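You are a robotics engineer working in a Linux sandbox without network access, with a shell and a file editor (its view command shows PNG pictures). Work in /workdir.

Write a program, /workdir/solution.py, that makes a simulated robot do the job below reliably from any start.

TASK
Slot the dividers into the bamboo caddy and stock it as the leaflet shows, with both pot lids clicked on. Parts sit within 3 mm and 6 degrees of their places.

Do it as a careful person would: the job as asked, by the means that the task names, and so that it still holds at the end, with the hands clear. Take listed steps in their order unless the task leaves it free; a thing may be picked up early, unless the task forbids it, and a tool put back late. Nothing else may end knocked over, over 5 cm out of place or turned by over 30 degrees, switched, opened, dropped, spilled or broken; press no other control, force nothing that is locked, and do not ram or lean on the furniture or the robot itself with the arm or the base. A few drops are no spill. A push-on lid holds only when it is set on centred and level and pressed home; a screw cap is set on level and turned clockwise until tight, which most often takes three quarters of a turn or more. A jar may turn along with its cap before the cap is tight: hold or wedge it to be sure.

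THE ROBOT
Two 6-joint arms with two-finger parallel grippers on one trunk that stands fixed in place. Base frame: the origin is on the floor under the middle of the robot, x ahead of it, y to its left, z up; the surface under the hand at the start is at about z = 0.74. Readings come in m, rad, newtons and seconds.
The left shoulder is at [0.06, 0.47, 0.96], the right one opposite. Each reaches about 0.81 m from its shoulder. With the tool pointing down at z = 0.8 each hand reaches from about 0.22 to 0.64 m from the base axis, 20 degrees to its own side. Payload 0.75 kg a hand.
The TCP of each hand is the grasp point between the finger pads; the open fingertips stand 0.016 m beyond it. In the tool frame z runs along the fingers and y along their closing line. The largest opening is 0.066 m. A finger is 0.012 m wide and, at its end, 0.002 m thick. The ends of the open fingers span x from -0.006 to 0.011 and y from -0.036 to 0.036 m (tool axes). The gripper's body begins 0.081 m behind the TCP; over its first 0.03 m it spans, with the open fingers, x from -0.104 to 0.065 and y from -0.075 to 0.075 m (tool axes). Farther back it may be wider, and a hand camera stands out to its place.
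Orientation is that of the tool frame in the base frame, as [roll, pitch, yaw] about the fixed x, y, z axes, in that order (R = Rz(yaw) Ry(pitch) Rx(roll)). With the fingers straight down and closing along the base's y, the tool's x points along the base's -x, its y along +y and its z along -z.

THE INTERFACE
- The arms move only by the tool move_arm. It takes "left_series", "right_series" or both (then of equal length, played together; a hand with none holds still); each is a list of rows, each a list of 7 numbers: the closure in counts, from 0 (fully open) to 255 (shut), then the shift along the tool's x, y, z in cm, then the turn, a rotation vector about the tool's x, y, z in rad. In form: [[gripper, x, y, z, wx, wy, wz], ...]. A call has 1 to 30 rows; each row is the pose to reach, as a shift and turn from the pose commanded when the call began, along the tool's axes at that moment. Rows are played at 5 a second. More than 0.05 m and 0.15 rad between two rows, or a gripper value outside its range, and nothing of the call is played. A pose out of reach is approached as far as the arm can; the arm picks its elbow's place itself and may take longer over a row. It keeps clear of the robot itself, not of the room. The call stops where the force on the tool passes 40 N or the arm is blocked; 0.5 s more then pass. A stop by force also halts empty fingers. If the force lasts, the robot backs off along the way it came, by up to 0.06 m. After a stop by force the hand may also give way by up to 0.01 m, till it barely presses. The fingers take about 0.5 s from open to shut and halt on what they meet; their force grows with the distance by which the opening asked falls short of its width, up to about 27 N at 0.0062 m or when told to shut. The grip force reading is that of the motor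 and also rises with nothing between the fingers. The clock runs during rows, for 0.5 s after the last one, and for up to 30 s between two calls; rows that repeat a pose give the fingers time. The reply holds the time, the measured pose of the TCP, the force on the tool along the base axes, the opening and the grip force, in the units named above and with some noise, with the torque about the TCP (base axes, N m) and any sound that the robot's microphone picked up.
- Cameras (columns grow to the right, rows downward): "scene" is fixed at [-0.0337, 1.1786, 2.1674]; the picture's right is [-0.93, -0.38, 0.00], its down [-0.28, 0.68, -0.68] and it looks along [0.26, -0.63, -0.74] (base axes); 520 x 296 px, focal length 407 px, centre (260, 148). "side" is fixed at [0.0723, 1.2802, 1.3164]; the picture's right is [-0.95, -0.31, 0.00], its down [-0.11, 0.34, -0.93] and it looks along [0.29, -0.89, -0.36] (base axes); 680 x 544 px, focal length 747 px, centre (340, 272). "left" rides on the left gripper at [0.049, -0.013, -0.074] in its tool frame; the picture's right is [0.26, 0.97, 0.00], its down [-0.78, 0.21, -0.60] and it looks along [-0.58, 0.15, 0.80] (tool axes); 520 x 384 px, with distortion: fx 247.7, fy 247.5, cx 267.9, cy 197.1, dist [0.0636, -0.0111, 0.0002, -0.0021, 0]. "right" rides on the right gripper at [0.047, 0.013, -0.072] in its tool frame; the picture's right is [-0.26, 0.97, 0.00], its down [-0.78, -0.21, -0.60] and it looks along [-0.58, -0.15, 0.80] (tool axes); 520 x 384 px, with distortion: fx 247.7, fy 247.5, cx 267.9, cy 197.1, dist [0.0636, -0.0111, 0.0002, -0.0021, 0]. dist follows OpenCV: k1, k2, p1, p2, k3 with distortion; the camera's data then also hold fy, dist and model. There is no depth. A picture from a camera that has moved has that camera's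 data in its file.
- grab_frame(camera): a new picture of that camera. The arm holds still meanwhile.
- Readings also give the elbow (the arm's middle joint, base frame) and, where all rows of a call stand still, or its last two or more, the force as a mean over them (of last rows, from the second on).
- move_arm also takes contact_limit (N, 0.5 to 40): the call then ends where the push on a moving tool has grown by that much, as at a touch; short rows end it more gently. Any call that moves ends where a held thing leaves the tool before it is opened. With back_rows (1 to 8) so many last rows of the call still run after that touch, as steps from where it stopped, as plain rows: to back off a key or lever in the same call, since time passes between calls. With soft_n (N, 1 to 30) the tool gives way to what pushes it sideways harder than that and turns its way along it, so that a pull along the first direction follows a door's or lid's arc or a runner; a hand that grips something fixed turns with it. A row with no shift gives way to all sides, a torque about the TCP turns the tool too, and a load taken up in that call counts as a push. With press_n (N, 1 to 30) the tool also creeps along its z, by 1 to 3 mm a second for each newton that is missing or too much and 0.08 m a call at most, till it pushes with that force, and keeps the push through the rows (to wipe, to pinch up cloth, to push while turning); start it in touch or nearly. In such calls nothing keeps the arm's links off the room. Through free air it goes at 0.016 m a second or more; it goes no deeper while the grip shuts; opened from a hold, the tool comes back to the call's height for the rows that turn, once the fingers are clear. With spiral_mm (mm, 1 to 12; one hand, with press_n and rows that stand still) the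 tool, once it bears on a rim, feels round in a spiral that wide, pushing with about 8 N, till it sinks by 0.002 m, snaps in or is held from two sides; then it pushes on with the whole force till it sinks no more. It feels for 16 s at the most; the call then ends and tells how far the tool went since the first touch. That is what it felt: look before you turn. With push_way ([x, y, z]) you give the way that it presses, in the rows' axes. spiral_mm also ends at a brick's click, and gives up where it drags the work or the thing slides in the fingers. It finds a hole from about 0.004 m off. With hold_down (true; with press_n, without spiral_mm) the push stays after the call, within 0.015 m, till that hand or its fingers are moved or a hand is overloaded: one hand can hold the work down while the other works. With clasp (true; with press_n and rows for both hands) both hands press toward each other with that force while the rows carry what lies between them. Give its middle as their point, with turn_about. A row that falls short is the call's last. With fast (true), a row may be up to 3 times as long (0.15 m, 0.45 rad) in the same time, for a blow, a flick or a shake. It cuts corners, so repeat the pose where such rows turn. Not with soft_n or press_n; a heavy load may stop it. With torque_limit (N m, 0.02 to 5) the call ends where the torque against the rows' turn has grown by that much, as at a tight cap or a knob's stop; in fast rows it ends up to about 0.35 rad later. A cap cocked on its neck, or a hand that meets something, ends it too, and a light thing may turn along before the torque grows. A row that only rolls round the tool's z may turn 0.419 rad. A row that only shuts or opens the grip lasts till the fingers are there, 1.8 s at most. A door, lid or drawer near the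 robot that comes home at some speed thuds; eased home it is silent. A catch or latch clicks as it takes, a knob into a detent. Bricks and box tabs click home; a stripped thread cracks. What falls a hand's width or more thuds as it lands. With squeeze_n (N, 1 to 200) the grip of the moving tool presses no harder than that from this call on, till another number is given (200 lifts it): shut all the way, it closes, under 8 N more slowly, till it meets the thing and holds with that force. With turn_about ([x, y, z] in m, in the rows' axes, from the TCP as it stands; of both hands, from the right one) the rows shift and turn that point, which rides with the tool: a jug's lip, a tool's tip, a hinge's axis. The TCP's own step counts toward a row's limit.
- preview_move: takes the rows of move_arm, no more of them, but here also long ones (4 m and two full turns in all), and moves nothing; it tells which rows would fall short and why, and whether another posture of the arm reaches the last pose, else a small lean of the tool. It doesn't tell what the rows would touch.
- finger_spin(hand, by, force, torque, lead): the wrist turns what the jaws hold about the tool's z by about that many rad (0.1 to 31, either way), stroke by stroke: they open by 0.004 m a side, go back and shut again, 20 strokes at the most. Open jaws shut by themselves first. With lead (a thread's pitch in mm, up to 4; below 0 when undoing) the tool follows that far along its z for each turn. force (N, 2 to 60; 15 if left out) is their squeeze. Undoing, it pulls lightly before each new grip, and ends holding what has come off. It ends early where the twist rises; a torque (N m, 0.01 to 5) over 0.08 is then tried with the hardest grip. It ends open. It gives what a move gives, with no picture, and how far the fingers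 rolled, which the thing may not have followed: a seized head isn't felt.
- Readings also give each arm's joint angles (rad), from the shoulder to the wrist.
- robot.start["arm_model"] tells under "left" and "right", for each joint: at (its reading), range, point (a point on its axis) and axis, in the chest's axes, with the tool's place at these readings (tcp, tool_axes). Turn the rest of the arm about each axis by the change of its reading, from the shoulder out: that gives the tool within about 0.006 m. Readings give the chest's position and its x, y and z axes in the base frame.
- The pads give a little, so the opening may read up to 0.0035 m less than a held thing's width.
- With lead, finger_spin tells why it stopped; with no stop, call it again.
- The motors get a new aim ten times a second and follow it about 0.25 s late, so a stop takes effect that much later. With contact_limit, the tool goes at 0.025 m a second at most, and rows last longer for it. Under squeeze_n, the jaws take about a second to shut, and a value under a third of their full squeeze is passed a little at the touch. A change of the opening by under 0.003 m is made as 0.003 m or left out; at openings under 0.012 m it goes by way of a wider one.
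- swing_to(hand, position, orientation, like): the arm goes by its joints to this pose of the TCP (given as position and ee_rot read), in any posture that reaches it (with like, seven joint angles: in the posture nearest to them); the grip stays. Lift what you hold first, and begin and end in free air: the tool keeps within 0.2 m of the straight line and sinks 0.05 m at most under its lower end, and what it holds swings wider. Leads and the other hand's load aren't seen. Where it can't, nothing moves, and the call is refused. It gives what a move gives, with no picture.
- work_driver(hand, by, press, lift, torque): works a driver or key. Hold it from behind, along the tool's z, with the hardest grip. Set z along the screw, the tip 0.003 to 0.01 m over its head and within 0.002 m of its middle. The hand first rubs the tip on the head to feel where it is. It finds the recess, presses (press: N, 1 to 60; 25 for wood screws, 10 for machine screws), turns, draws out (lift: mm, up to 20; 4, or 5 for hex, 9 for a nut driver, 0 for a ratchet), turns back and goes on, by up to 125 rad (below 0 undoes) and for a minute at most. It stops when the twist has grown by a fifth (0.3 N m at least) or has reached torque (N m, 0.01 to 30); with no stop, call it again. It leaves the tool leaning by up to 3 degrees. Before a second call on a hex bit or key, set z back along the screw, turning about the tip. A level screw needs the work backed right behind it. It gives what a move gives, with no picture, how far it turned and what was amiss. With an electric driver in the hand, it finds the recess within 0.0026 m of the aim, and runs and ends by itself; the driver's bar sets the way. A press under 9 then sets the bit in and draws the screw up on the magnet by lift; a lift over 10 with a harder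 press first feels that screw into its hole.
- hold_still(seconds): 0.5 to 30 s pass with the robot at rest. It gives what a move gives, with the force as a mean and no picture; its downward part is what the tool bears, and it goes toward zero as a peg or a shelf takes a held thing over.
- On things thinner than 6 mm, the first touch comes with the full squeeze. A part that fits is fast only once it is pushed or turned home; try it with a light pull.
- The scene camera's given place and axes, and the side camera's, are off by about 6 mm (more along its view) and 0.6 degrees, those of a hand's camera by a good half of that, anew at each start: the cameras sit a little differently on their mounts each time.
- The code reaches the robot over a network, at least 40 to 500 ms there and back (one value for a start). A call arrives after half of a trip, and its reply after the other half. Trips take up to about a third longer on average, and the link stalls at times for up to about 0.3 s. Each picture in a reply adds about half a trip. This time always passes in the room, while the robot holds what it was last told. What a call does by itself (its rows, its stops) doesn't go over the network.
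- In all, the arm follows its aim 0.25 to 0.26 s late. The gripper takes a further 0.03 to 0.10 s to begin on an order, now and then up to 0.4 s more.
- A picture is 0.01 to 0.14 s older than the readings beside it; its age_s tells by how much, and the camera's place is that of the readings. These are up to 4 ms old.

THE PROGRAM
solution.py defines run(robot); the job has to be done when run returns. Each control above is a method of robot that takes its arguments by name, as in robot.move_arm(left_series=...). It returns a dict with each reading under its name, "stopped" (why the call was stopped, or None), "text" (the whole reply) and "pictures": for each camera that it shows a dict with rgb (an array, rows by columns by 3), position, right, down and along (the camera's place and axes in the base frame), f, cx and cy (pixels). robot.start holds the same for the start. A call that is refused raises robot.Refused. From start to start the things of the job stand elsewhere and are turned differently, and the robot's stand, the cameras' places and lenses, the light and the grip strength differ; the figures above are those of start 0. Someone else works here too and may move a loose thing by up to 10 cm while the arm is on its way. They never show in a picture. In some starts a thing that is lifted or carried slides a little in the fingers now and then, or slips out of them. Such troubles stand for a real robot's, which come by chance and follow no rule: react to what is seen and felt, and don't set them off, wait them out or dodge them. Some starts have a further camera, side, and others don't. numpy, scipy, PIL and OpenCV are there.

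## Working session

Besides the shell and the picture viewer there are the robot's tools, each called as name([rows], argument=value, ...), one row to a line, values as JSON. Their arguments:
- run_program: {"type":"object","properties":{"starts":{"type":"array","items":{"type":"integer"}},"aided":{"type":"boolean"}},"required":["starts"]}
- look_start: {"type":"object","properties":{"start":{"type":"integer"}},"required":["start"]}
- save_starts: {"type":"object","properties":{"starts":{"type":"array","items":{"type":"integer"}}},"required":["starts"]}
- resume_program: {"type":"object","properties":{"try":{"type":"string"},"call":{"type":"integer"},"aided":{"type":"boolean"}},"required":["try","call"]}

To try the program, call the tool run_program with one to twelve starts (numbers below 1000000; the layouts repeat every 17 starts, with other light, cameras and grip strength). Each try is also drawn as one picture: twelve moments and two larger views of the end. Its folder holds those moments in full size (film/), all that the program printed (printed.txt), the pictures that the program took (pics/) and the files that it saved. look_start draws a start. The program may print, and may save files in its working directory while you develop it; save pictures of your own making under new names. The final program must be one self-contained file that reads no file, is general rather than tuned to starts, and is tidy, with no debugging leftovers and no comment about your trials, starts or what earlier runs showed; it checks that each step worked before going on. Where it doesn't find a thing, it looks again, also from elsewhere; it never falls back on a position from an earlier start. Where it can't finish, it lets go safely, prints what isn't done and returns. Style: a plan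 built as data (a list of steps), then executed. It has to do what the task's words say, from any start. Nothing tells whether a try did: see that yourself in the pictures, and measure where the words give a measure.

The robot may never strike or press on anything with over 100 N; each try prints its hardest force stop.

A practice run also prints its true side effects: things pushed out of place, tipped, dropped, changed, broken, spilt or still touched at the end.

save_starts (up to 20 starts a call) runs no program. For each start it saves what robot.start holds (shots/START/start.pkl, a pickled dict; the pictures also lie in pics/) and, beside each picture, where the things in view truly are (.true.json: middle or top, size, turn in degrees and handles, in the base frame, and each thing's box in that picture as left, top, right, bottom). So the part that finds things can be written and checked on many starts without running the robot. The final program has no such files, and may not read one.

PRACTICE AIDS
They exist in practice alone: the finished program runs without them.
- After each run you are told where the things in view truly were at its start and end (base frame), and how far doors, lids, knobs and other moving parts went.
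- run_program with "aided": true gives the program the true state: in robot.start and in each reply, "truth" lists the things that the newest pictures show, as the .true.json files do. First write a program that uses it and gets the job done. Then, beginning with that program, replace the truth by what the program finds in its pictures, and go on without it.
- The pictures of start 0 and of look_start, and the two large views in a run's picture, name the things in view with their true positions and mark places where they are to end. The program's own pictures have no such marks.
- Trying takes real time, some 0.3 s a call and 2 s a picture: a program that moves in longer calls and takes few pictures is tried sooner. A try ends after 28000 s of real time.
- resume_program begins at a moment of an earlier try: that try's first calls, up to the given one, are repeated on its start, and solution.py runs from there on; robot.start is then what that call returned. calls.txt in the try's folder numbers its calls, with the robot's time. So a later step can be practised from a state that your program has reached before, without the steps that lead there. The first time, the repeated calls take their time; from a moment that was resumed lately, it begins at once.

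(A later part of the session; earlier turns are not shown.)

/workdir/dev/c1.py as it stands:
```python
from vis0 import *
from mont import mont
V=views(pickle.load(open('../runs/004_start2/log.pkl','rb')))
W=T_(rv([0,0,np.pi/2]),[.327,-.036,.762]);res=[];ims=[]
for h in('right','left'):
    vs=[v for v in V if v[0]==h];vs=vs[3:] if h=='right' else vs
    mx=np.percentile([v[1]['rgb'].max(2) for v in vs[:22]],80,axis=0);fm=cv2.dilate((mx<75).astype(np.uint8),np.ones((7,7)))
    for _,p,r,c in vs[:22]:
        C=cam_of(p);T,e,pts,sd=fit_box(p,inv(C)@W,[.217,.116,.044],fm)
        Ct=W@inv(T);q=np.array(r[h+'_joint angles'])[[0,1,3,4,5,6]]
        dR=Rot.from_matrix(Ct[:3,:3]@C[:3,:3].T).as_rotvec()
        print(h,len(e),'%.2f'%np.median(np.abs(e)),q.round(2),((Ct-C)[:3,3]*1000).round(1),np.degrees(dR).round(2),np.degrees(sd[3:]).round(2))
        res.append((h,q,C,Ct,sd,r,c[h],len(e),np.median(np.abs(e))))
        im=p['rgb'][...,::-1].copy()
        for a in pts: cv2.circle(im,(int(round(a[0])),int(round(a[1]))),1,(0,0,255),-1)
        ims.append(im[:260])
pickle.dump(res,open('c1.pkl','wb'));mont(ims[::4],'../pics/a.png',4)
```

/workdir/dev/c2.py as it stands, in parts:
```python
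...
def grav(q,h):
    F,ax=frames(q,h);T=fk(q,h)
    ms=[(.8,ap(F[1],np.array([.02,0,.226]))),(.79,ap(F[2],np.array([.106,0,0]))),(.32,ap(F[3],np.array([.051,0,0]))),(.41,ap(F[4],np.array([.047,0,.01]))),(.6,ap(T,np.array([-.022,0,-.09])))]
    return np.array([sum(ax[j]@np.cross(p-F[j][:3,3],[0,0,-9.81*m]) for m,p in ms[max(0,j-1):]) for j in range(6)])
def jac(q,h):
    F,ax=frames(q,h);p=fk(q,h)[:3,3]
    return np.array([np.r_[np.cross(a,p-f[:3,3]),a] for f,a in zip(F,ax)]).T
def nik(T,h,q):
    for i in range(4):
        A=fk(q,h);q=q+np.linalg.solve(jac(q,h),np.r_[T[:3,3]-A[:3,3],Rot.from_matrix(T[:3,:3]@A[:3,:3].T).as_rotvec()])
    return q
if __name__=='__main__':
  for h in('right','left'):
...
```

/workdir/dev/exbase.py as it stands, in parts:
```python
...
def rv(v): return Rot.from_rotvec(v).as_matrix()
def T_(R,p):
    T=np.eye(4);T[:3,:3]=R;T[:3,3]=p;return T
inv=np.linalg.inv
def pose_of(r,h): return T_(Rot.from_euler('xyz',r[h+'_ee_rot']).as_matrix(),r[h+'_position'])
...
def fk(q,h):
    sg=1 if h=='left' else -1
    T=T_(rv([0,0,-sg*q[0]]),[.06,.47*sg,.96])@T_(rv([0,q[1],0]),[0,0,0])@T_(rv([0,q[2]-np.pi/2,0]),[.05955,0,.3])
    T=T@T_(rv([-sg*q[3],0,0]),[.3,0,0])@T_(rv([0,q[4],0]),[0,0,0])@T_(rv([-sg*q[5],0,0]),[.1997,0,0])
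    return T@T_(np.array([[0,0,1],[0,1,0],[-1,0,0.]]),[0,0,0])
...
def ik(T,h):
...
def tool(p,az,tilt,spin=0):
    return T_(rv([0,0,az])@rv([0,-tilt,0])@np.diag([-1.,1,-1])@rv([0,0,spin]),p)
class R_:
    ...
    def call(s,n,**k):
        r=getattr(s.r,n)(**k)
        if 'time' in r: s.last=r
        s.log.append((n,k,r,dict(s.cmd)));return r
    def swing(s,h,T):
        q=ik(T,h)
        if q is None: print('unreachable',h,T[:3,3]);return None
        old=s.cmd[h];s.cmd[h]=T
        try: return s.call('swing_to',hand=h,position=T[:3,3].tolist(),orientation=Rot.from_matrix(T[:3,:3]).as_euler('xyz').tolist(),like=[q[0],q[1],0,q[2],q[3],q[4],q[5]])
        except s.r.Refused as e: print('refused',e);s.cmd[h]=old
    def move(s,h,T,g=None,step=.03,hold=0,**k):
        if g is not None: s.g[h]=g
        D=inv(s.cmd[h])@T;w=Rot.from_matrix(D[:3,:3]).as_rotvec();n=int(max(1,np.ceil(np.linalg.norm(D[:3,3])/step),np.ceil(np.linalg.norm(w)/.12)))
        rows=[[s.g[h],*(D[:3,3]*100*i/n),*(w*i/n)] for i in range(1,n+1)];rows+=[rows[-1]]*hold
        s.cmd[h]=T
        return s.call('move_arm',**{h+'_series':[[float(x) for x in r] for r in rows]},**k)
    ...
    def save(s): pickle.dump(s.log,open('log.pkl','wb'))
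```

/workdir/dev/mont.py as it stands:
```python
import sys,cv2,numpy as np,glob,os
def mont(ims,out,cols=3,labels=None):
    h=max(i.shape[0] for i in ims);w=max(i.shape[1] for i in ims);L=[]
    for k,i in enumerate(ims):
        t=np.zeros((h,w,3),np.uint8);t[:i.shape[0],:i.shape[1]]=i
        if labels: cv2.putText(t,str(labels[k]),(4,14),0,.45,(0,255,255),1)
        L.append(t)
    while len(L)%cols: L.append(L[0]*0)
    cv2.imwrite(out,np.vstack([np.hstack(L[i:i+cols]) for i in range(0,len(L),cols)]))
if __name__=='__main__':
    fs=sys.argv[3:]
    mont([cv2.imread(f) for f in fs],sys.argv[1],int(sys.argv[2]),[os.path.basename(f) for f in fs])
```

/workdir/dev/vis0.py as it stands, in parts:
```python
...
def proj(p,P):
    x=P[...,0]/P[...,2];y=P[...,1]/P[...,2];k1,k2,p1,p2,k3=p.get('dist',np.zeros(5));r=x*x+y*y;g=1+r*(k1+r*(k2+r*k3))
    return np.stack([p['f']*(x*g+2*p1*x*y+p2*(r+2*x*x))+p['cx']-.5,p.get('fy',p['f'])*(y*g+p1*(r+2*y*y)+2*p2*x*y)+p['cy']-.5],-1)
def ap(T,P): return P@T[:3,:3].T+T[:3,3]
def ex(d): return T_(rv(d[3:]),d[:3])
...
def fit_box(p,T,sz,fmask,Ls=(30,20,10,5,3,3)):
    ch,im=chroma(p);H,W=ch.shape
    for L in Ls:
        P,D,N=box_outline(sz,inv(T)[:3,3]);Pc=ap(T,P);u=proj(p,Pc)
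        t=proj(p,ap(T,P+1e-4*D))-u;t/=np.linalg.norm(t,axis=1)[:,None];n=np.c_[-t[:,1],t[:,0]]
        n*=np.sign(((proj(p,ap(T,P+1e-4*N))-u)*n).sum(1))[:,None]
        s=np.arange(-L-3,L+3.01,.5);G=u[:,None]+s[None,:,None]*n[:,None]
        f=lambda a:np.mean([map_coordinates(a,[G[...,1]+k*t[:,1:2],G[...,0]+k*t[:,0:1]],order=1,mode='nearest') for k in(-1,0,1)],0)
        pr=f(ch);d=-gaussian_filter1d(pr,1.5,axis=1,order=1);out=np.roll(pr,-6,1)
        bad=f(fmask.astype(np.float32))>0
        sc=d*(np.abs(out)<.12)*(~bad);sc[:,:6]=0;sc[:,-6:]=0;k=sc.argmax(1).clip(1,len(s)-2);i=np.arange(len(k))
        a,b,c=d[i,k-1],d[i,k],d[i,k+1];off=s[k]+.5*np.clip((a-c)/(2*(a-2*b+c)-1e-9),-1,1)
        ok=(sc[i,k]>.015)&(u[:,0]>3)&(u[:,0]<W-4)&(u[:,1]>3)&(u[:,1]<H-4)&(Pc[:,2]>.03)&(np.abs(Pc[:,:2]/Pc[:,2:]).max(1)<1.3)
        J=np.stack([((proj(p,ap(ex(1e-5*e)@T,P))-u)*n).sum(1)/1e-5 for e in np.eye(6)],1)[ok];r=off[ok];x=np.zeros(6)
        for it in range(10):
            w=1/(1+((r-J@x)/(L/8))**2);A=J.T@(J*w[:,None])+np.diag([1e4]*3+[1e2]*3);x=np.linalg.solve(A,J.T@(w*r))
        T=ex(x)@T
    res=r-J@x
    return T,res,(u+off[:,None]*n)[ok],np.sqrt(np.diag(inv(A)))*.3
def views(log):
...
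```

View /workdir/pics/a.png

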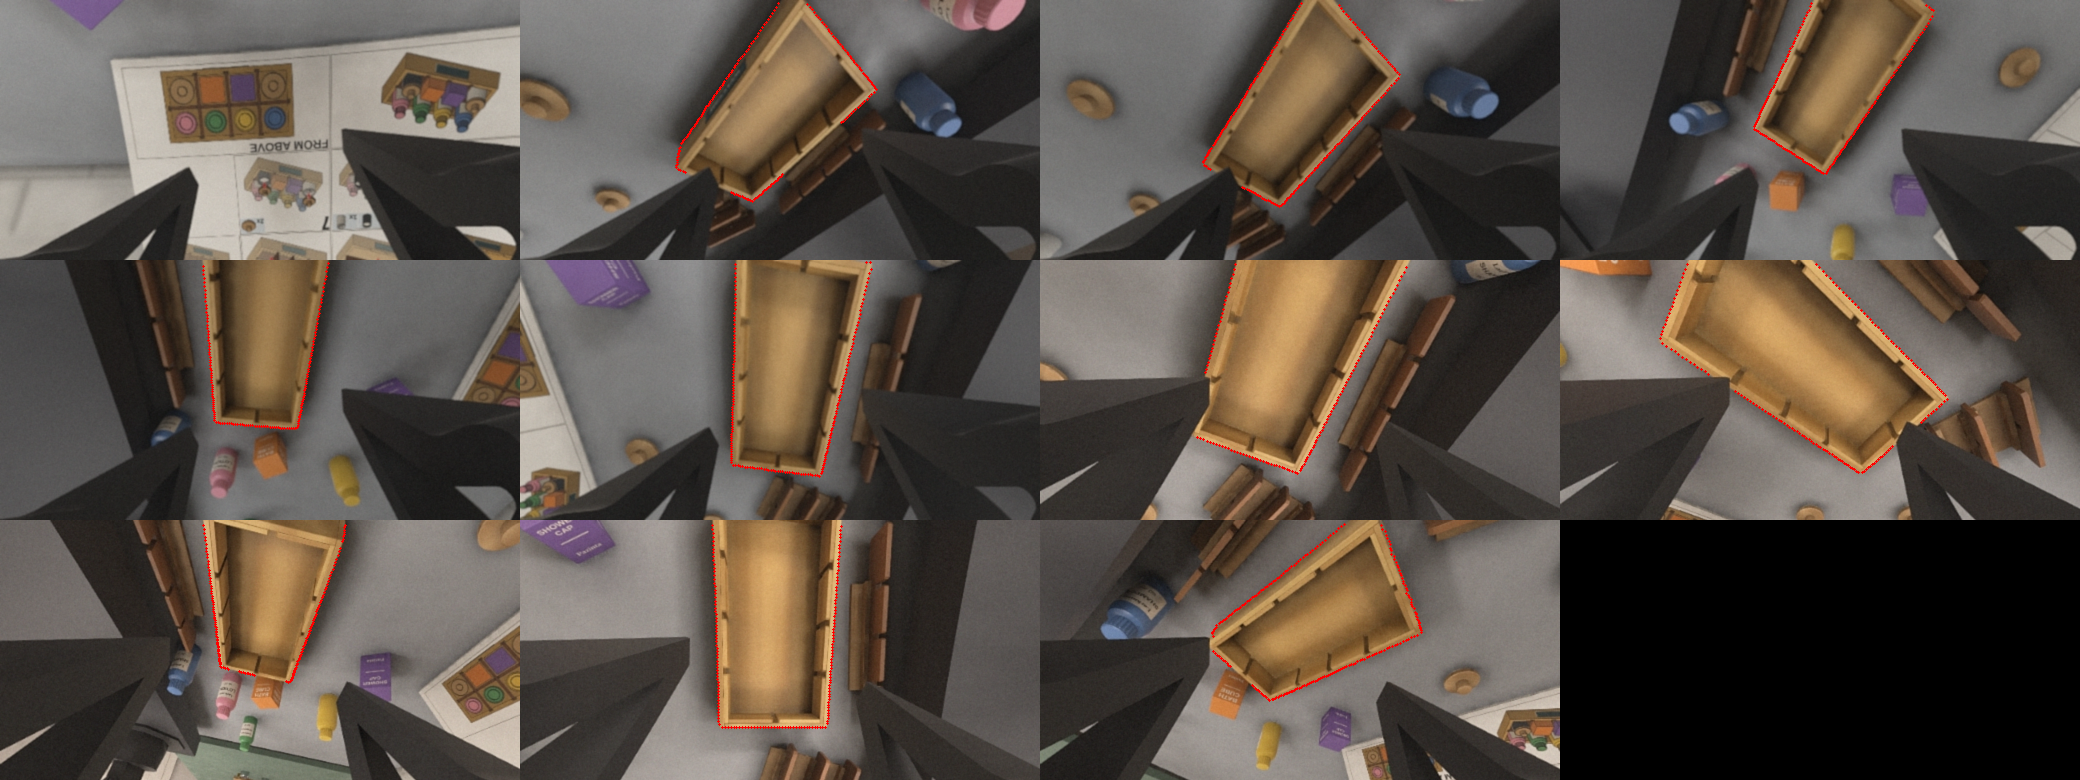

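```bash
cd /workdir/dev; python3 - <<'E'
s=open('vis0.py').read()
s=s.replace("return T,res,(u+off[:,None]*n)[ok],np.sqrt(np.diag(inv(A)))*.3","fit_box.last=(P[ok],(u+off[:,None]*n)[ok],n[ok])\n    return T,res,(u+off[:,None]*n)[ok],np.sqrt(np.diag(inv(A)))*.3")
open('vis0.py','w').write(s)
s=open('c1.py').read()
s=s.replace("np.median(np.abs(e))))\n        im","np.median(np.abs(e)),fit_box.last,{k:v for k,v in p.items() if k!='rgb'}))\n        im").replace("print(h,len","0 and print(h,len").replace("vs=vs[3:]","vs=vs[4:]")
open('c1.py','w').write(s)
E
python3 c1.py; cat > c3.py <<'E'
from c2 import *
SZ=np.array([.217,.116,.044]);W=T_(rv([0,0,np.pi/2]),[.327,-.036,.762])
D=[r for r in res if r[7]>50 and r[8]<.3]
def edge(d,C,sz,b):
    P,m,n=d[9];return ((proj(d[10],ap(inv(C)@W,P*sz/SZ))-m)*n).sum(1)+b
def inner(d,sz,b):
    C=d[3]
    for it in range(4):
        r=edge(d,C,sz,b);J=np.stack([(edge(d,C@ex(1e-6*e),sz,b)-r)/1e-6 for e in np.eye(6)],1);w=1/(1+(r/.3)**2) if it else np.ones(len(r))
        C=C@ex(-np.linalg.solve(J.T@(J*w[:,None]),J.T@(w*r)))
    return C,edge(d,C,sz,b)
f=lambda x:np.concatenate([inner(d,np.r_[.217,x[:2]*1e-3],x[2])[1] for d in D])
s=least_squares(f,[116,44,0],loss='cauchy',f_scale=.2,diff_step=1e-4,x_scale=1);print(s.x,np.median(np.abs(s.fun)),np.median(np.abs(f(np.array([116,44,0])))))
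sz=np.r_[.217,s.x[:2]*1e-3];b=s.x[2]
for h in('right','left'):
    E=[d for d in D if d[0]==h];Q=[ik(pose_of(d[5],h),h) for d in E];Ct=[inner(d,sz,b)[0] for d in E];G=[grav(q,h) for q in Q]
    X=inv(pose_of(E[0][5],h))@E[0][2]
    for d,C in zip(E,Ct): print(h,d[1].round(2),((C-d[2])[:3,3]*1000).round(1),np.degrees(Rot.from_matrix(C[:3,:3]@d[2][:3,:3].T).as_rotvec()).round(2))
E
python3 c3.py
```

```text
[114.6269  40.7844   0.4132] 0.07855736639396055 0.09942262602516638
right [ 1.32  0.23  1.87 -0.51  0.85  1.24] [ 0.7 -4.1  2.7] [-4.41 -2.92  3.8 ]
right [0.97 0.47 1.17 0.08 1.4  2.48] [4.2 2.9 1.7] [-3.39 -0.33  4.33]
right [1.03 0.63 0.83 0.04 1.67 2.03] [3.7 3.  2.2] [-3.56 -0.07  3.73]
right [ 0.73  0.6   1.04  0.28  1.61 -1.77] [ 4.8 -7.   5.5] [-1.98 -1.09  4.34]
right [ 0.97  0.13  1.86  0.09  0.88 -0.26] [ 10.2 -10.9   4.4] [-3.01 -0.2   5.43]
right [ 1.09  0.84  0.37 -0.13  2.09 -0.69] [ 5.6 -7.8 10.5] [-2.84  0.46  2.26]
right [ 1.    0.37  1.13  0.01  1.66 -0.4 ] [ 5.2 -6.9  8.7] [-3.3  -0.69  3.74]
right [ 0.92  0.51  1.1   0.06  1.55 -1.53] [ 5.1 -0.8 11. ] [-3.57 -1.37  4.2 ]
right [ 0.78  0.49  1.05  0.18  1.65 -1.56] [11.2 -6.6  6.6] [-2.66  0.06  4.03]
right [ 1.11  0.43  1.14 -0.03  1.58  0.71] [ 0.6 -3.6  6.7] [-3.66 -1.02  3.83]
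right [ 0.66  0.26  1.54  0.35  1.31 -1.39] [ 3.6 -6.9  5.5] [-2.63 -1.34  5.14]
right [0.86 0.56 0.86 0.26 1.7  1.71] [-1.8  1.7  2.5] [-3.14 -1.04  4.15]
right [ 1.32  0.7   0.95 -0.35  1.61  1.85] [-1.7  1.1  4.5] [-3.95 -1.18  2.89]
right [ 0.86  0.22  1.46  0.13  1.38 -0.83] [  6.3 -10.5   5.8] [-2.8  -0.88  4.51]
right [0.89 0.28 1.46 0.19 1.18 2.42] [4.  3.6 0.7] [-3.54 -0.38  4.91]
right [1.03 0.67 0.75 0.03 1.71 2.33] [3.4 3.1 2.1] [-3.47 -0.29  3.58]
right [ 0.74  0.61  0.84  0.21  1.78 -1.73] [ 6.5 -7.   5.8] [-2.3  -0.52  3.76]
right [ 0.86  0.24  1.74  0.22  0.98 -0.79] [ 3.8 -8.2  4.7] [-3.02 -1.48  5.42]
right [0.75 0.43 1.12 0.37 1.54 1.75] [ 3.9  0.3 -0.1] [-2.71 -0.14  4.66]
right [ 1.04  0.57  1.05 -0.06  1.58 -0.86] [ 6.6 -4.4 10.1] [-3.27 -0.69  3.87]
right [0.87 0.7  0.82 0.25 1.72 1.29] [-1.5 -0.9  3.6] [-2.72 -0.72  4.38]
right [ 1.12  0.58  1.05 -0.18  1.58 -1.47] [ 7.3 -1.9 10.5] [-3.33 -0.77  3.48]
left [ 0.94  0.65  0.92  0.16  1.52 -1.22] [-0.1 -2.5 -6.6] [-2.59  1.68  2.26]
left [ 1.09  0.65  1.02  0.    1.43 -0.04] [ 3.2 -0.5 -5.1] [-1.96  2.07  2.24]
left [1.04 0.64 1.03 0.07 1.33 2.75] [-2.8  5.5 -3.3] [-2.82  2.35  2.27]
left [ 1.17  0.45  1.28 -0.08  1.27  0.41] [ 1.7 -0.5 -3.5] [-1.63  2.13  2.42]
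left [ 1.44  0.56  1.04 -0.36  1.49  1.39] [-1.4  3.8 -5.4] [-1.4   2.44  1.74]
left [ 1.1   0.8   0.62 -0.    1.74  0.07] [ 4.2  1.  -5. ] [-1.87  2.15  1.5 ]
left [ 1.13  0.96  0.47 -0.04  1.74  1.52] [ 2.2  5.2 -2.8] [-1.81  2.64  1.61]
left [ 1.28  0.48  1.36 -0.26  1.16  0.96] [ 1.7  1.2 -3.5] [-1.55  2.42  2.61]
left [0.91 0.68 0.72 0.29 1.63 2.01] [-1.8  5.1 -0.2] [-2.46  2.34  1.54]
left [ 1.3   0.77  0.67 -0.22  1.68  1.39] [-0.4  4.4 -3.9] [-1.6   2.32  1.48]
left [ 0.7   0.2   1.72  0.51  1.05 -1.26] [ 3.5 -2.5 -3.1] [-2.5   1.49  3.53]
left [ 1.1   0.43  1.29 -0.01  1.25  0.05] [ 3.9 -2.4 -2.3] [-1.63  2.53  2.42]
left [ 1.1   0.74  0.9  -0.01  1.48  0.14] [ 3.3  0.4 -5. ] [-1.91  2.07  2.14]
left [ 1.38  0.36  1.66 -0.49  0.92  1.17] [ 2.4  1.8 -3.3] [-1.42  2.8   2.85]
left [0.88 0.46 1.33 0.37 1.13 2.08] [ 1.   5.6 -1.4] [-2.77  2.41  2.74]
left [1.04 0.77 0.46 0.06 1.75 2.79] [-5.   3.4 -2.8] [-2.57  2.25  0.97]
left [ 1.4   0.68  0.9  -0.33  1.56  1.42] [-0.5  4.3 -4.9] [-1.49  2.38  1.76]
left [ 1.1   0.45  1.5  -0.02  0.95  0.08] [ 3.3 -2.2 -3.1] [-1.76  2.16  3.15]
left [ 1.17  0.23  1.6  -0.09  1.03  0.28] [ 3.3  0.8 -2. ] [-1.95  2.65  2.59]
left [ 1.01  0.32  1.57  0.13  0.98 -0.42] [ 2.5 -2.  -4. ] [-2.23  1.88  3.02]
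left [ 1.04  0.75  0.83  0.04  1.55 -0.91] [ 1.9 -2.  -7.3] [-2.32  2.1   2.05]
```

```bash
cd /workdir/dev; cat > c4.py <<'E'
from c2 import *
SZ=np.array([.217,.116,.044]);W0=T_(rv([0,0,np.pi/2]),[.327,-.036,.762])
D=[r for r in res if r[7]>50 and r[8]<.3]
H=['right','left']
pre=[]
XX={h:Rot.from_matrix([(inv(pose_of(d[5],h))@d[2])[:3,:3] for d in D if d[0]==h]).mean().as_matrix() for h in H}
XP={h:np.mean([(inv(pose_of(d[5],h))@d[2])[:3,3] for d in D if d[0]==h],0) for h in H}
for d in D:
    h=d[0];X=T_(XX[h],XP[h]);q=nik(d[2]@inv(X),h,d[1]);pre.append((h,q,grav(q,h),X,d[9],d[10],ik(d[6],h)))
def cam(p,k,e=0):
    h,q,g,X=p[:4]
    return fk(q+k[:6]+k[6:12]*g+k[18:24]*np.tanh(g/.03)+e,h)@X@ex(k[12:18])
def edge(p,C,g):
    P,m,n=p[4];P=P.copy();top=P[:,2]>.02;bot=P[:,2]<-.02
    P[:,0]*=1+g[0]/.217;P[:,1]*=1+g[1]/.116;P[bot,2]+=g[2];P[:,2]+=g[7]
    W=W0@ex(np.array([g[3],g[4],0,0,0,g[5]]))
    return ((proj(p[5],ap(inv(C)@W,P))-m)*n).sum(1)+g[6]*1000
def fit(sk,se):
    # gauss-newton with per-view joint slack
    nk=24;x=np.zeros(8+2*nk+6*len(pre));sig=np.r_[.0005,.002,.003,.0006,.0006,.005,.001,.0005,sk,sk,np.tile(se,len(pre))]
    for it in range(8):
        A=np.diag(1/sig**2);b=-x/sig**2;al=[]
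        for i,p in enumerate(pre):
            o=8+nk*H.index(p[0]);idx=np.r_[0:8,o:o+nk,8+2*nk+6*i:8+2*nk+6*i+6]
            f=lambda y:edge(p,cam(p,y[8:8+nk],y[8+nk:]),y[:8]);y=x[idx];r=f(y)
            J=np.stack([(f(y+1e-6*e)-r)/1e-6 for e in np.eye(len(y))],1);w=1/(1+(r/(.3 if it>2 else 30))**2)/.6**2
            A[np.ix_(idx,idx)]+=J.T@(J*w[:,None]);b[idx]-=J.T@(w*r);al.append(r)
        x+=np.linalg.solve(A,b)
    print('med',np.median(np.abs(np.concatenate(al))),'geo',x[:8]*1000)
    for j,h in enumerate(H):
        k=x[8+nk*j:8+nk*j+nk];print(h,'off',np.degrees(k[:6]).round(2),'comp',np.degrees(k[6:12]).round(2),'mount',(k[12:15]*1000).round(1),np.degrees(k[15:18]).round(2),'play',np.degrees(k[18:]).round(2))
    e=np.degrees(x[8+2*nk:].reshape(-1,6));print('slack rms',e.std(0));return e,al
if __name__=='__main__':
    t=1e-7
    for name,c,pl,se in(('offsets',t,t,t),('+comp',.01,t,t),('+play',.01,.01,t),('+slack',.01,.01,.003)):
        print(name);e,al=fit(np.r_[[.05]*6,[c]*6,[.003]*3,[.006]*3,[pl]*6],[se]*6)
    for p,a in zip(pre,e): print(p[0],a.round(2),p[2].round(2),np.degrees(p[6]-p[1]).round(1))
E
python3 c4.py
```

```text
offsets
med 0.1408627248793363 geo [ 0.2245 -0.7431  3.1288 -5.297   0.592   2.0031  0.061   0.028 ]
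right off [ 0.04  0.31 -0.52 -2.7   2.63 -3.97] comp [ 0. -0. -0.  0.  0.  0.] mount [ 0.9  2.  -7.5] [ 0.24 -0.09 -0.15] play [ 0.  0. -0. -0.  0.  0.]
left off [-0.46  0.13 -0.18  2.99 -0.96  1.57] comp [ 0.  0.  0. -0.  0.  0.] mount [2.  1.6 5.1] [0.28 0.49 0.31] play [ 0.  0. -0. -0. -0.  0.]
slack rms [0. 0. 0. 0. 0. 0.]
+comp
med 0.1442676409452658 geo [ 0.5294 -0.5751  3.2795 -3.757  -1.1957  5.1964  0.0775  0.3495]
right off [ 0.01  0.96  0.08 -2.77  2.83 -4.19] comp [ 0.   -0.04 -0.27 -0.16  0.35  0.24] mount [ 0.2  2.3 -7.2] [ 0.34 -0.01 -0.09] play [ 0.  0.  0. -0.  0.  0.]
left off [-0.7   0.35 -0.45  3.04 -0.87  1.54] comp [ 0.    0.    0.02 -0.3  -0.16 -0.01] mount [2.3 2.9 3.2] [0.33 0.46 0.28] play [ 0.  0. -0.  0. -0. -0.]
slack rms [0. 0. 0. 0. 0. 0.]
+play
med 0.14046186896768442 geo [ 0.484  -0.6276  3.3748 -3.3662 -1.3633  6.7867  0.1145  0.5049]
right off [ 0.02  0.99  0.1  -2.77  2.86 -4.28] comp [ 0.   -0.05 -0.3  -0.16  0.29  0.01] mount [ 0.1  1.9 -7. ] [ 0.3  -0.   -0.08] play [0.   0.04 0.   0.   0.03 0.46]
left off [-0.74  0.24 -0.35  3.04 -0.56  1.6 ] comp [ 0.    0.01  0.02 -0.31 -0.14  0.  ] mount [2.1 2.9 3.1] [0.34 0.48 0.3 ] play [ 0.    0.01 -0.01  0.   -0.32  0.04]
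slack rms [0. 0. 0. 0. 0. 0.]
+slack
med 0.08910752359266906 geo [-0.1779 -1.315   3.2933 -1.684  -0.2037 -1.9374  0.2812  0.1351]
right off [ 0.12  1.39 -0.33 -2.61  2.82 -3.68] comp [ 0.   -0.08 -0.21 -0.28 -0.29  0.01] mount [ 0.8  0.3 -7. ] [-0.   -0.03 -0.1 ] play [ 0.    0.06 -0.01  0.02  0.06  0.42]
left off [-0.59 -0.53  0.21  2.86 -0.8   1.2 ] comp [ 0.    0.04  0.   -0.04  0.14 -0.  ] mount [3.9 0.4 4.8] [0.04 0.25 0.11] play [ 0.   -0.02  0.01  0.   -0.1  -0.16]
slack rms [0.0487 0.0594 0.0325 0.044  0.0502 0.0686]
right [-0.01 -0.13  0.02 -0.04  0.05 -0.09] [ 0.    7.44  4.24  0.33  0.17 -0.  ] [ 0.1 -2.1  0.  -0.2 -0.2  0.2]
right [ 0.    0.01 -0.01  0.03 -0.    0.  ] [ 0.    9.48  4.59  0.01  0.02 -0.  ] [-0.2 -0.3 -0.8  0.3  0.2  0.2]
right [-0.02  0.04  0.    0.01  0.   -0.01] [ 0.   10.42  4.54  0.08 -0.02 -0.  ] [ 0.2 -0.5 -0.5 -0.1 -0.1 -0. ]
right [-0.01  0.06  0.05  0.04 -0.02  0.06] [ 0.   10.2   4.5  -0.35 -0.07  0.01] [-0.2 -2.7  0.2  0.4 -0.4 -0.5]
right [-0.07  0.25 -0.02 -0.04 -0.17 -0.12] [ 0.    6.97  4.58 -0.07  0.38  0.  ] [ 0.3 -2.   0.  -0.3 -0.3  0.6]
right [-0.09  0.    0.02  0.1   0.09  0.2 ] [ 0.   11.2   4.29  0.02  0.01  0.  ] [ 0.1  0.1 -1.5 -0.1  0.7 -0.2]
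right [-0.01  0.03  0.01 -0.02 -0.01 -0.04] [ 0.    8.9   4.71 -0.06  0.15  0.  ] [-0.1 -2.4  0.1  0.2 -0.1  0.5]
right [ 0.08 -0.07 -0.1  -0.14 -0.    0.09] [ 0.    9.73  4.61 -0.18  0.03  0.  ] [-0.2 -0.4 -0.6  0.3 -0.3 -0.5]
right [-0.09 -0.02  0.01  0.03  0.02  0.02] [ 0.    9.59  4.58 -0.27 -0.    0.01] [-0.2 -2.5 -0.7  0.4  0.1 -0.2]
right [ 0.01 -0.08 -0.01 -0.03  0.08 -0.02] [ 0.    9.34  4.72  0.11  0.13 -0.  ] [ 0.1 -2.5  0.1 -0.2 -0.3  0.3]
right [ 0.04 -0.03 -0.01 -0.05  0.02  0.03] [ 0.    8.    4.57 -0.38  0.08  0.01] [-0.1 -2.2 -0.1  0.2 -0.2 -0.2]
right [ 0.02 -0.   -0.02  0.04 -0.03  0.05] [ 0.   10.04  4.57 -0.08  0.04 -0.  ] [ 0.2 -0.3 -0.8 -0.1  0.3  0.1]
right [ 0.08 -0.08 -0.03 -0.04  0.05 -0.12] [ 0.   10.7   4.48  0.4  -0.09 -0.  ] [ 0.1 -0.5  0.2 -0.2 -0.5  0.3]
right [-0.02 -0.04  0.06 -0.    0.04 -0.08] [ 0.    7.88  4.75 -0.19  0.19  0.  ] [-0.1 -2.2 -0.   0.2 -0.1 -0.2]
right [ 0.05  0.02  0.01  0.02  0.04 -0.04] [ 0.    8.2   4.63 -0.06  0.11 -0.  ] [ 0.1 -0.4 -0.1  0.3 -0.4  0.2]
right [-0.02  0.02  0.    0.02  0.01  0.  ] [ 0.   10.58  4.49  0.07 -0.04 -0.  ] [ 0.1 -0.5 -0.5 -0.2  0.1 -0.3]
right [-0.02  0.03  0.01  0.05 -0.03  0.09] [ 0.   10.21  4.49 -0.29 -0.05  0.01] [-0.  -2.7  0.   0.2 -0.3 -0.3]
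right [ 0.01 -0.1   0.05 -0.03  0.06 -0.06] [ 0.    7.75  4.51 -0.21  0.27  0.  ] [ 0.1 -2.2  0.1  0.4 -0.2  0.2]
right [ 0.02  0.08  0.01  0.05 -0.05  0.05] [ 0.    9.26  4.64 -0.18  0.06 -0.  ] [-0.1 -0.5 -0.4  0.2 -0.2  0.1]
right [ 0.01  0.02 -0.04 -0.01 -0.05 -0.01] [ 0.   10.15  4.65 -0.05  0.07  0.  ] [ 0.1 -0.4 -0.7 -0.1  0.1 -0.1]
right [ 0.02  0.02 -0.02  0.03 -0.04  0.02] [ 0.   10.8   4.57 -0.09 -0.   -0.  ] [-0.1 -0.4 -0.6  0.3  0.   0. ]
right [ 0.    0.02 -0.02 -0.03 -0.07 -0.06] [ 0.   10.15  4.57  0.02 -0.    0.01] [ 0.2 -2.7  0.2 -0.3 -0.4 -0.1]
left [-0.    0.05 -0.    0.04 -0.07  0.03] [ 0.   10.67  4.7  -0.25  0.12  0.  ] [-0.1 -0.3 -0.9  0.3  0.4 -0.2]
left [-0.01  0.   -0.01  0.02 -0.02 -0.  ] [ 0.   10.72  4.77 -0.01  0.21  0.  ] [ 0.2 -1.7 -0.1 -0.1 -0.2  0.2]
left [-0.02 -0.02  0.03 -0.12  0.02 -0.17] [ 0.   10.51  4.59 -0.01  0.04 -0.  ] [-0.1 -2.5 -0.3  0.  -0.1  0.1]
left [ 0.03  0.01 -0.03 -0.03  0.01 -0.  ] [ 0.    9.54  4.79  0.11  0.27 -0.  ] [ 0.1 -2.6  0.2  0.  -0.4 -0.3]
left [0.1  0.03 0.04 0.02 0.01 0.12] [ 0.   10.11  4.69  0.41  0.1  -0.  ] [ 0.1 -0.3 -1.  -0.2  0.4  0. ]
left [-0.   -0.02  0.01  0.04  0.03 -0.01] [ 0.   11.4   4.68  0.01  0.15 -0.  ] [-0.2 -0.4 -0.9  0.3  0.3 -0.1]
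left [-0.09  0.01  0.02  0.05  0.01  0.01] [ 0.   11.91  4.56  0.16  0.03 -0.  ] [ 0.2 -0.8 -0.  -0.2 -0.3  0.2]
left [ 0.04  0.02 -0.02 -0.03 -0.    0.06] [ 0.    9.58  4.67  0.28  0.22 -0.  ] [ 0.2 -2.4 -0.  -0.3 -0.3 -0.2]
left [ 0.   -0.05 -0.03  0.   -0.   -0.06] [ 0.   10.71  4.6  -0.12  0.08 -0.  ] [-0.1 -0.3 -1.   0.1  0.3  0.4]
left [ 0.04 -0.02  0.03  0.01  0.05  0.08] [ 0.   11.18  4.62  0.31  0.08 -0.  ] [ 0.1 -0.6 -0.5 -0.3  0.1 -0.2]
left [-0.13  0.03 -0.01 -0.01 -0.08  0.02] [ 0.    7.51  4.57 -0.41  0.16  0.  ] [-0.1 -2.1  0.2  0.3 -0.4 -0.3]
left [ 0.06 -0.04 -0.04 -0.02  0.06 -0.04] [0.   9.45 4.83 0.01 0.31 0.  ] [ 0.3 -0.2 -0.9 -0.2  0.4  0.3]
left [-0.01  0.    0.    0.01 -0.02 -0.  ] [ 0.   11.2   4.76  0.02  0.19 -0.  ] [-0.1 -0.4 -0.7 -0.   0.2  0.3]
left [ 0.02  0.06 -0.    0.02 -0.01 -0.02] [ 0.    8.54  4.45  0.35  0.2  -0.  ] [ 0.2 -2.2 -0.2 -0.2 -0.   0.3]
left [-0.09  0.   -0.02 -0.05 -0.06 -0.1 ] [ 0.    9.44  4.63 -0.17  0.13 -0.  ] [-0.  -0.4 -0.8 -0.2  0.3  0.6]
left [ 0.02 -0.01  0.    0.01  0.01 -0.04] [ 0.   10.93  4.38 -0.01  0.05 -0.  ] [ 0.2 -0.1 -1.4 -0.   0.8  0.2]
left [ 0.06  0.02  0.04 -0.02  0.01  0.1 ] [ 0.   10.78  4.64  0.39  0.05 -0.01] [ 0.1 -2.6 -0.3 -0.1 -0.  -0.1]
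left [ 0.01  0.04 -0.09 -0.02 -0.01  0.03] [ 0.    9.38  4.62  0.02  0.37 -0.  ] [-0.1 -2.6  0.2 -0.  -0.4 -0.1]
left [ 0.01 -0.11  0.04  0.02  0.11 -0.01] [ 0.    7.98  4.81  0.09  0.38 -0.  ] [ 0.1 -2.2  0.1 -0.1  0.1  0. ]
left [-0.05 -0.   -0.    0.02 -0.04  0.01] [ 0.    8.6   4.73 -0.13  0.37  0.  ] [ 0.  -0.1 -0.9 -0.1 -0.1  0.4]
left [ 0.01 -0.    0.03  0.07  0.02  0.  ] [ 0.   11.19  4.72 -0.14  0.13  0.  ] [ 0.2 -0.5 -0.7 -0.2  0.2  0.2]
```

```bash
cd /workdir
cat dev/exbase.py - > solution.py <<'E'
def run(robot):
    R=R_(robot);d=np.radians;h='left'
    try:
        T0=tool([.42,.1,.9],d(-90),d(15))
        R.swing(h,T0);q0=ik(T0,h)
        for i in range(6): R.call('hold_still',seconds=.5 if i<3 else 2)
        for j,amp,n in((1,3.6,12),(2,2.4,12),(0,1.2,8),(3,1.6,8),(4,1.6,8),(5,1.6,8)):
            for a in list(np.linspace(0,-amp,n+1)[1:])+list(np.linspace(-amp,0,n+1)[1:]):
                q=q0.copy();q[j]+=d(a);R.move(h,fk(q,h),hold=2)
        for dz in list(range(-5,-45,-5))+list(range(-35,5,5)):
            T=T0.copy();T[2,3]+=dz*.001;R.move(h,T,hold=2)
    finally: R.save()
E
```

```text
(no output)
```

run_program(starts=[0])

```text
start 0: the program ran to its end; ended at 179 s after 135 calls; force stops 0; side effects: none; picture: runs/005_start0/film.png
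truly, at the start (base frame, m): bamboo caddy middle [0.489, 0.038, 0.762], turned 99.0 degrees; long divider middle [0.291, 0.063, 0.764], turned -89.0 degrees; short divider middle [0.28, 0.272, 0.764], turned -121.0 degrees; short divider middle [0.314, 0.251, 0.764], turned -121.0 degrees; short divider middle [0.349, 0.231, 0.764], turned -121.0 degrees; mini shampoo middle [0.395, -0.171, 0.785], turned 46.0 degrees; mini conditioner middle [0.519, -0.362, 0.785], turned 123.0 degrees; mini shower gel middle [0.42, -0.313, 0.785], turned -63.0 degrees; mini lotion middle [0.492, -0.219, 0.785], turned 17.0 degrees; swab pot middle [0.308, 0.453, 0.769], turned 145.0 degrees; cotton pad pot middle [0.542, 0.272, 0.769], turned -177.0 degrees; shower cap box middle [0.357, -0.003, 0.77], turned -101.0 degrees; bath cube box middle [0.337, -0.358, 0.77], turned 175.0 degrees; pot lid middle [0.485, 0.474, 0.754], turned -179.0 degrees; pot lid middle [0.369, 0.365, 0.754], turned 98.0 degrees; slotted rest middle [0.291, 0.063, 0.748], turned -89.0 degrees
truly, at the end (base frame, m): bamboo caddy middle [0.489, 0.038, 0.762], turned 99.0 degrees; long divider middle [0.291, 0.063, 0.764], turned -89.0 degrees; short divider middle [0.28, 0.272, 0.764], turned -121.0 degrees; short divider middle [0.314, 0.251, 0.764], turned -121.0 degrees; short divider middle [0.349, 0.231, 0.764], turned -121.0 degrees; mini shampoo middle [0.395, -0.171, 0.785], turned 46.0 degrees; mini conditioner middle [0.519, -0.362, 0.785], turned 123.0 degrees; mini shower gel middle [0.42, -0.313, 0.785], turned -63.0 degrees; mini lotion middle [0.492, -0.219, 0.785], turned 17.0 degrees; swab pot middle [0.308, 0.453, 0.769], turned 145.0 degrees; cotton pad pot middle [0.542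, 0.272, 0.769], turned -177.0 degrees; shower cap box middle [0.357, -0.003, 0.77], turned -101.0 degrees; bath cube box middle [0.337, -0.358, 0.77], turned 175.0 degrees; pot lid middle [0.485, 0.474, 0.754], turned -179.0 degrees; pot lid middle [0.369, 0.365, 0.754], turned 98.0 degrees; slotted rest middle [0.291, 0.063, 0.748], turned -89.0 degrees
```

```bash
cd /workdir/dev; cat > d1.py <<'E'
from c2 import *
log=pickle.load(open('../runs/005_start0/log.pkl','rb'));h='left';q0=ik(log[1][3][h],h);print(q0,grav(q0,h))
for i,(n,k,r,c) in enumerate(log[1:]):
    T=pose_of(r,h);q=ik(T,h);qc=ik(c[h],h);F=np.r_[r.get(h+'_mean force',r[h+'_contact_force']),r[h+'_moment']];tau=jac(q,h).T@F
    a=np.degrees(qc-q0);b=np.degrees(q-q0)
    if i<7 or i>118: print(n[:4],r['time'],((c[h]-log[1][3][h])[:3,3]*1000).round(1),((T-log[1][3][h])[:3,3]*1000).round(1),b.round(2),tau.round(2))
    else:
        j=np.abs(a).argmax() if np.abs(a).max()>1e-6 else j
        print('j%d %.2f %.2f t%.2f'%(j,a[j],b[j],tau[j]),end=' | ' if (i-6)%4 else '\n')
E
python3 d1.py
```

```text
[ 0.724   0.5074  1.4045  0.2235  1.0648 -0.9393] [ 0.      9.6967  4.5833 -0.2368  0.2402 -0.    ]
swin 2.2 [0. 0. 0.] [-4.3  3.2 -7. ] [ 0.07  0.41  0.54 -0.14  0.58  0.25] [ 0.69  0.8   4.41 -0.24  3.28 -0.03]
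hold 3.4 [0. 0. 0.] [-3.9  2.4 -6.8] [ 0.1   0.43  0.5  -0.08  0.4   0.08] [ 0.59  0.22  2.92 -0.08  2.4   0.02]
hold 4.6 [0. 0. 0.] [-3.9  2.4 -6.8] [ 0.1   0.43  0.5  -0.08  0.4   0.08] [ 0.71  0.05  2.85 -0.1   2.4  -0.03]
hold 5.7 [0. 0. 0.] [-3.9  2.4 -6.8] [ 0.1   0.43  0.5  -0.08  0.4   0.08] [ 0.65  0.15  2.89 -0.09  2.37 -0.01]
hold 8.4 [0. 0. 0.] [-3.9  2.4 -6.8] [ 0.1   0.43  0.5  -0.08  0.4   0.08] [ 0.7   0.12  2.89 -0.12  2.44 -0.03]
hold 11.1 [0. 0. 0.] [-3.8  2.4 -6.8] [ 0.09  0.44  0.48 -0.08  0.41  0.08] [ 0.63  0.26  2.94 -0.08  2.39  0.02]
hold 13.8 [0. 0. 0.] [-3.8  2.4 -6.8] [ 0.09  0.44  0.48 -0.08  0.41  0.08] [ 0.59  0.11  2.82 -0.12  2.35 -0.04]
j1 -0.30 0.39 t0.74 | j1 -0.60 0.43 t1.78 | j1 -0.90 0.43 t1.73 | j1 -1.20 0.42 t-1.05
j1 -1.50 0.41 t2.06 | j1 -1.80 0.41 t0.20 | j1 -2.10 0.39 t1.78 | j1 -2.40 -0.06 t0.95
j1 -2.70 -0.43 t2.20 | j1 -3.00 -0.52 t2.35 | j1 -3.30 -0.81 t2.58 | j1 -3.60 -1.07 t2.71
j1 -3.30 -1.13 t0.12 | j1 -3.00 -1.09 t1.24 | j1 -2.70 -1.07 t-0.21 | j1 -2.40 -1.09 t0.93
j1 -2.10 -1.07 t0.25 | j1 -1.80 -1.10 t0.44 | j1 -1.50 -1.09 t1.48 | j1 -1.20 -1.08 t-0.64
j1 -0.90 -0.61 t0.77 | j1 -0.60 -0.36 t0.38 | j1 -0.30 -0.06 t1.26 | j1 0.00 0.34 t1.05
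j2 -0.20 0.19 t4.85 | j2 -0.40 0.03 t4.58 | j2 -0.60 -0.40 t3.44 | j2 -0.80 -0.86 t3.13
j2 -1.00 -0.84 t4.05 | j2 -1.20 -0.95 t1.42 | j2 -1.40 -0.96 t3.79 | j2 -1.60 -1.04 t4.03
j2 -1.80 -1.58 t4.55 | j2 -2.00 -1.87 t4.92 | j2 -2.20 -2.03 t4.42 | j2 -2.40 -2.31 t3.70
j2 -2.20 -2.31 t1.50 | j2 -2.00 -2.31 t0.59 | j2 -1.80 -2.21 t-2.17 | j2 -1.60 -1.55 t-2.39
j2 -1.40 -1.44 t0.93 | j2 -1.20 -1.44 t-1.90 | j2 -1.00 -0.81 t-2.62 | j2 -0.80 -0.84 t2.39
j2 -0.60 -0.81 t-0.38 | j2 -0.40 -0.62 t-2.38 | j2 -0.20 -0.27 t-2.53 | j2 0.00 -0.24 t-0.23
j0 -0.15 -0.02 t0.39 | j0 -0.30 -0.23 t0.25 | j0 -0.45 -0.39 t0.24 | j0 -0.60 -0.52 t0.32
j0 -0.75 -0.73 t0.11 | j0 -0.90 -0.90 t0.21 | j0 -1.05 -1.04 t0.82 | j0 -1.20 -1.26 t0.53
j0 -1.05 -1.26 t0.24 | j0 -0.90 -1.03 t-0.34 | j0 -0.75 -0.84 t-0.37 | j0 -0.60 -0.64 t-0.47
j0 -0.45 -0.40 t-0.55 | j0 -0.30 -0.40 t-0.05 | j0 -0.15 -0.39 t-0.50 | j0 0.00 -0.09 t-0.63
j3 -0.20 -0.06 t0.02 | j3 -0.40 -0.42 t0.21 | j3 -0.60 -0.42 t0.19 | j3 -0.80 -0.75 t-0.16
j3 -1.00 -1.07 t0.05 | j3 -1.20 -1.15 t0.14 | j3 -1.40 -1.15 t0.17 | j3 -1.60 -1.51 t0.28
j3 -1.40 -1.62 t0.23 | j3 -1.20 -1.41 t-0.17 | j3 -1.00 -1.33 t-0.36 | j3 -0.80 -1.33 t-0.30
j3 -0.60 -0.70 t-0.05 | j3 -0.40 -0.70 t-0.24 | j3 -0.20 -0.15 t-0.06 | j3 -0.00 -0.15 t-0.02
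j4 -0.20 0.20 t2.05 | j4 -0.40 0.16 t1.74 | j4 -0.60 0.16 t2.76 | j4 -0.80 0.24 t2.83
j4 -1.00 -0.12 t1.93 | j4 -1.20 -0.57 t2.00 | j4 -1.40 -0.61 t0.42 | j4 -1.60 -1.23 t-0.72
j4 -1.40 -1.29 t-1.13 | j4 -1.20 -1.29 t0.19 | j4 -1.00 -1.22 t-0.41 | j4 -0.80 -0.76 t-0.21
j4 -0.60 -0.76 t-1.40 | j4 -0.40 -0.77 t-1.53 | j4 -0.20 -0.21 t-0.30 | j4 -0.00 -0.21 t-0.49
j5 -0.20 0.04 t-0.05 | j5 -0.40 -0.49 t0.01 | j5 -0.60 -0.49 t0.05 | j5 -0.80 -1.06 t0.01
j5 -1.00 -1.06 t0.04 | j5 -1.20 -1.06 t0.01 | j5 -1.40 -1.47 t0.03 | j5 -1.60 -1.47 t0.02
j5 -1.40 -1.47 t0.06 | j5 -1.20 -1.47 t0.04 | j5 -1.00 -1.02 t0.08 | j5 -0.80 -1.02 t0.04
j5 -0.60 -0.68 t0.06 | j5 -0.40 -0.68 t0.02 | j5 -0.20 -0.41 t0.04 | j5 0.00 -0.41 t0.03
move 159.9 [ 0.  0. -5.] [-0.6  1.6 -8.7] [-0.05  0.68  0.52 -0.06 -0.56 -0.46] [-0.16 -2.17 -2.09  0.25 -0.42  0.05]
move 161.2 [  0.   0. -10.] [ -0.8   1.6 -10.9] [-0.03  0.7   0.96  0.01 -1.19 -0.45] [-0.3  -2.67 -2.13  0.03 -0.41 -0.04]
move 162.5 [  0.   0. -15.] [ -0.3   1.5 -16.3] [-0.05  1.26  1.08  0.05 -1.72 -0.51] [-0.16 -2.67 -2.02  0.07 -0.18 -0.06]
move 163.8 [  0.   0. -20.] [ -1.2   2.4 -21.9] [-0.06  1.46  1.89  0.21 -2.67 -0.91] [-0.04 -2.54 -2.01  0.16 -0.2   0.  ]
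move 165.1 [  0.   0. -25.] [ -1.    1.9 -26.6] [-0.03  1.9   2.1   0.28 -3.34 -0.92] [-0.02 -2.81 -2.14  0.17 -0.18 -0.01]
move 166.3 [  0.   0. -30.] [ -0.6   1.6 -31.2] [-0.03  2.36  2.25  0.37 -3.94 -1.09] [-0.18 -2.68 -2.11  0.07 -0.24 -0.03]
move 167.7 [  0.   0. -35.] [ -1.    2.  -37.2] [-0.04  2.76  2.8   0.53 -4.84 -1.49] [-0.03 -2.78 -2.07  0.15 -0.16 -0.04]
move 168.9 [  0.   0. -40.] [ -0.8   1.5 -41.8] [-0.04  3.28  2.86  0.68 -5.33 -1.57] [-0.12 -2.67 -2.06  0.17 -0.22 -0.  ]
move 170.2 [  0.   0. -35.] [ -1.8   2.4 -42.2] [-0.02  3.23  2.99  0.58 -5.14 -1.51] [ 0.1   0.11  1.27 -0.1   0.58 -0.  ]
move 171.5 [  0.   0. -30.] [ -3.4   3.5 -42.3] [-0.    3.2   3.01  0.52 -4.59 -1.28] [-0.01  1.29  1.99 -0.15  0.66 -0.  ]
move 172.8 [  0.   0. -25.] [ -5.    4.6 -42.3] [-0.01  3.22  2.93  0.53 -3.91 -1.28] [ 0.13  2.64  3.31 -0.17  1.13  0.05]
move 174.1 [  0.   0. -20.] [ -5.    4.5 -40.4] [-0.01  3.23  2.47  0.46 -3.2  -1.15] [ 0.18  2.81  2.72 -0.14  0.63  0.01]
move 175.4 [  0.   0. -15.] [ -5.4   4.9 -38.8] [-0.02  3.2   2.15  0.37 -2.5  -0.98] [-0.03  3.27  2.06 -0.17 -0.02  0.02]
move 176.7 [  0.   0. -10.] [ -5.6   5.2 -35.2] [ 0.01  3.02  1.68  0.12 -1.57 -0.63] [-0.12  3.97  2.11 -0.27 -0.29 -0.03]
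move 177.9 [ 0.  0. -5.] [ -5.1   4.7 -30. ] [ 0.01  2.73  1.11  0.01 -0.73 -0.4 ] [ 0.15  3.8   1.92 -0.12 -0.36  0.02]
move 179.2 [0. 0. 0.] [ -4.4   4.2 -25.4] [-0.01  2.55  0.47 -0.06  0.1  -0.18] [-0.32  3.88  1.92 -0.28 -0.43  0.  ]
```

```bash
cd /workdir; cat dev/exbase.py - > solution.py <<'E'
def rows_to(R,h,Ts,**k):
    rows=[]
    for T in Ts:
        D=inv(R.cmd[h])@T;rows.append([float(x) for x in [R.g[h],*(D[:3,3]*100),*Rot.from_matrix(D[:3,:3]).as_rotvec()]])
    R.cmd[h]=Ts[-1];return R.call('move_arm',**{h+'_series':rows},**k)
def run(robot):
    R=R_(robot);d=np.radians;h='left';rng=np.random.default_rng(0)
    try:
        T0=tool([.46,.06,.9],d(-90),d(15))
        R.swing(h,T0);q0=ik(T0,h)
        up=T0.copy();up[2,3]+=.035
        R.move(h,up,hold=1);R.move(h,T0,hold=1)
        for mode,back,n in (('A',[-1,-3,-1.5,-1.5,1.5,-1.5],2),('B',[-1,-3,-1.5,-1.5,1.5,-1.5],6),('C',[-1,0,0,-1.5,1.5,-1.5],2),('D',[-1,0,-1.5,-1.5,1.5,-1.5],1)):
            E=[]
            for i in range(14):
                q=q0+d(rng.uniform(-.15,.15,6))*[1,mode in 'AB',1,1,1,1];b=d(np.array(back))
                r=rows_to(R,h,[fk(q+b,h)]*3+[fk(q+b*(1-(k+1)/n),h) for k in range(n)]+[fk(q,h)]*2)
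                T=pose_of(r,h);E.append(np.r_[np.degrees(ik(T,h)-q),(T-fk(q,h))[:3,3]*1000])
            print(mode,np.mean(E,0).round(2),'sd',np.std(E,0).round(2))
        for n in (2,5,10):
            E=[]
            for i in range(12):
                T1=T0.copy();T1[:3,3]+=rng.uniform(-.001,.001,3);sh=lambda a:T_(np.eye(3),np.array([.004,.004,.035])*a)@T1
                r=rows_to(R,h,[sh(1)]*3+[sh(1-(k+1)/n) for k in range(n)]+[T1]*2)
                T=pose_of(r,h);E.append(np.r_[np.degrees(ik(T,h)-ik(T1,h)),(T-T1)[:3,3]*1000])
            print('cart',n,np.mean(E,0).round(2),'sd',np.std(E,0).round(2))
    finally: R.save()
E
```

```text
(no output)
```

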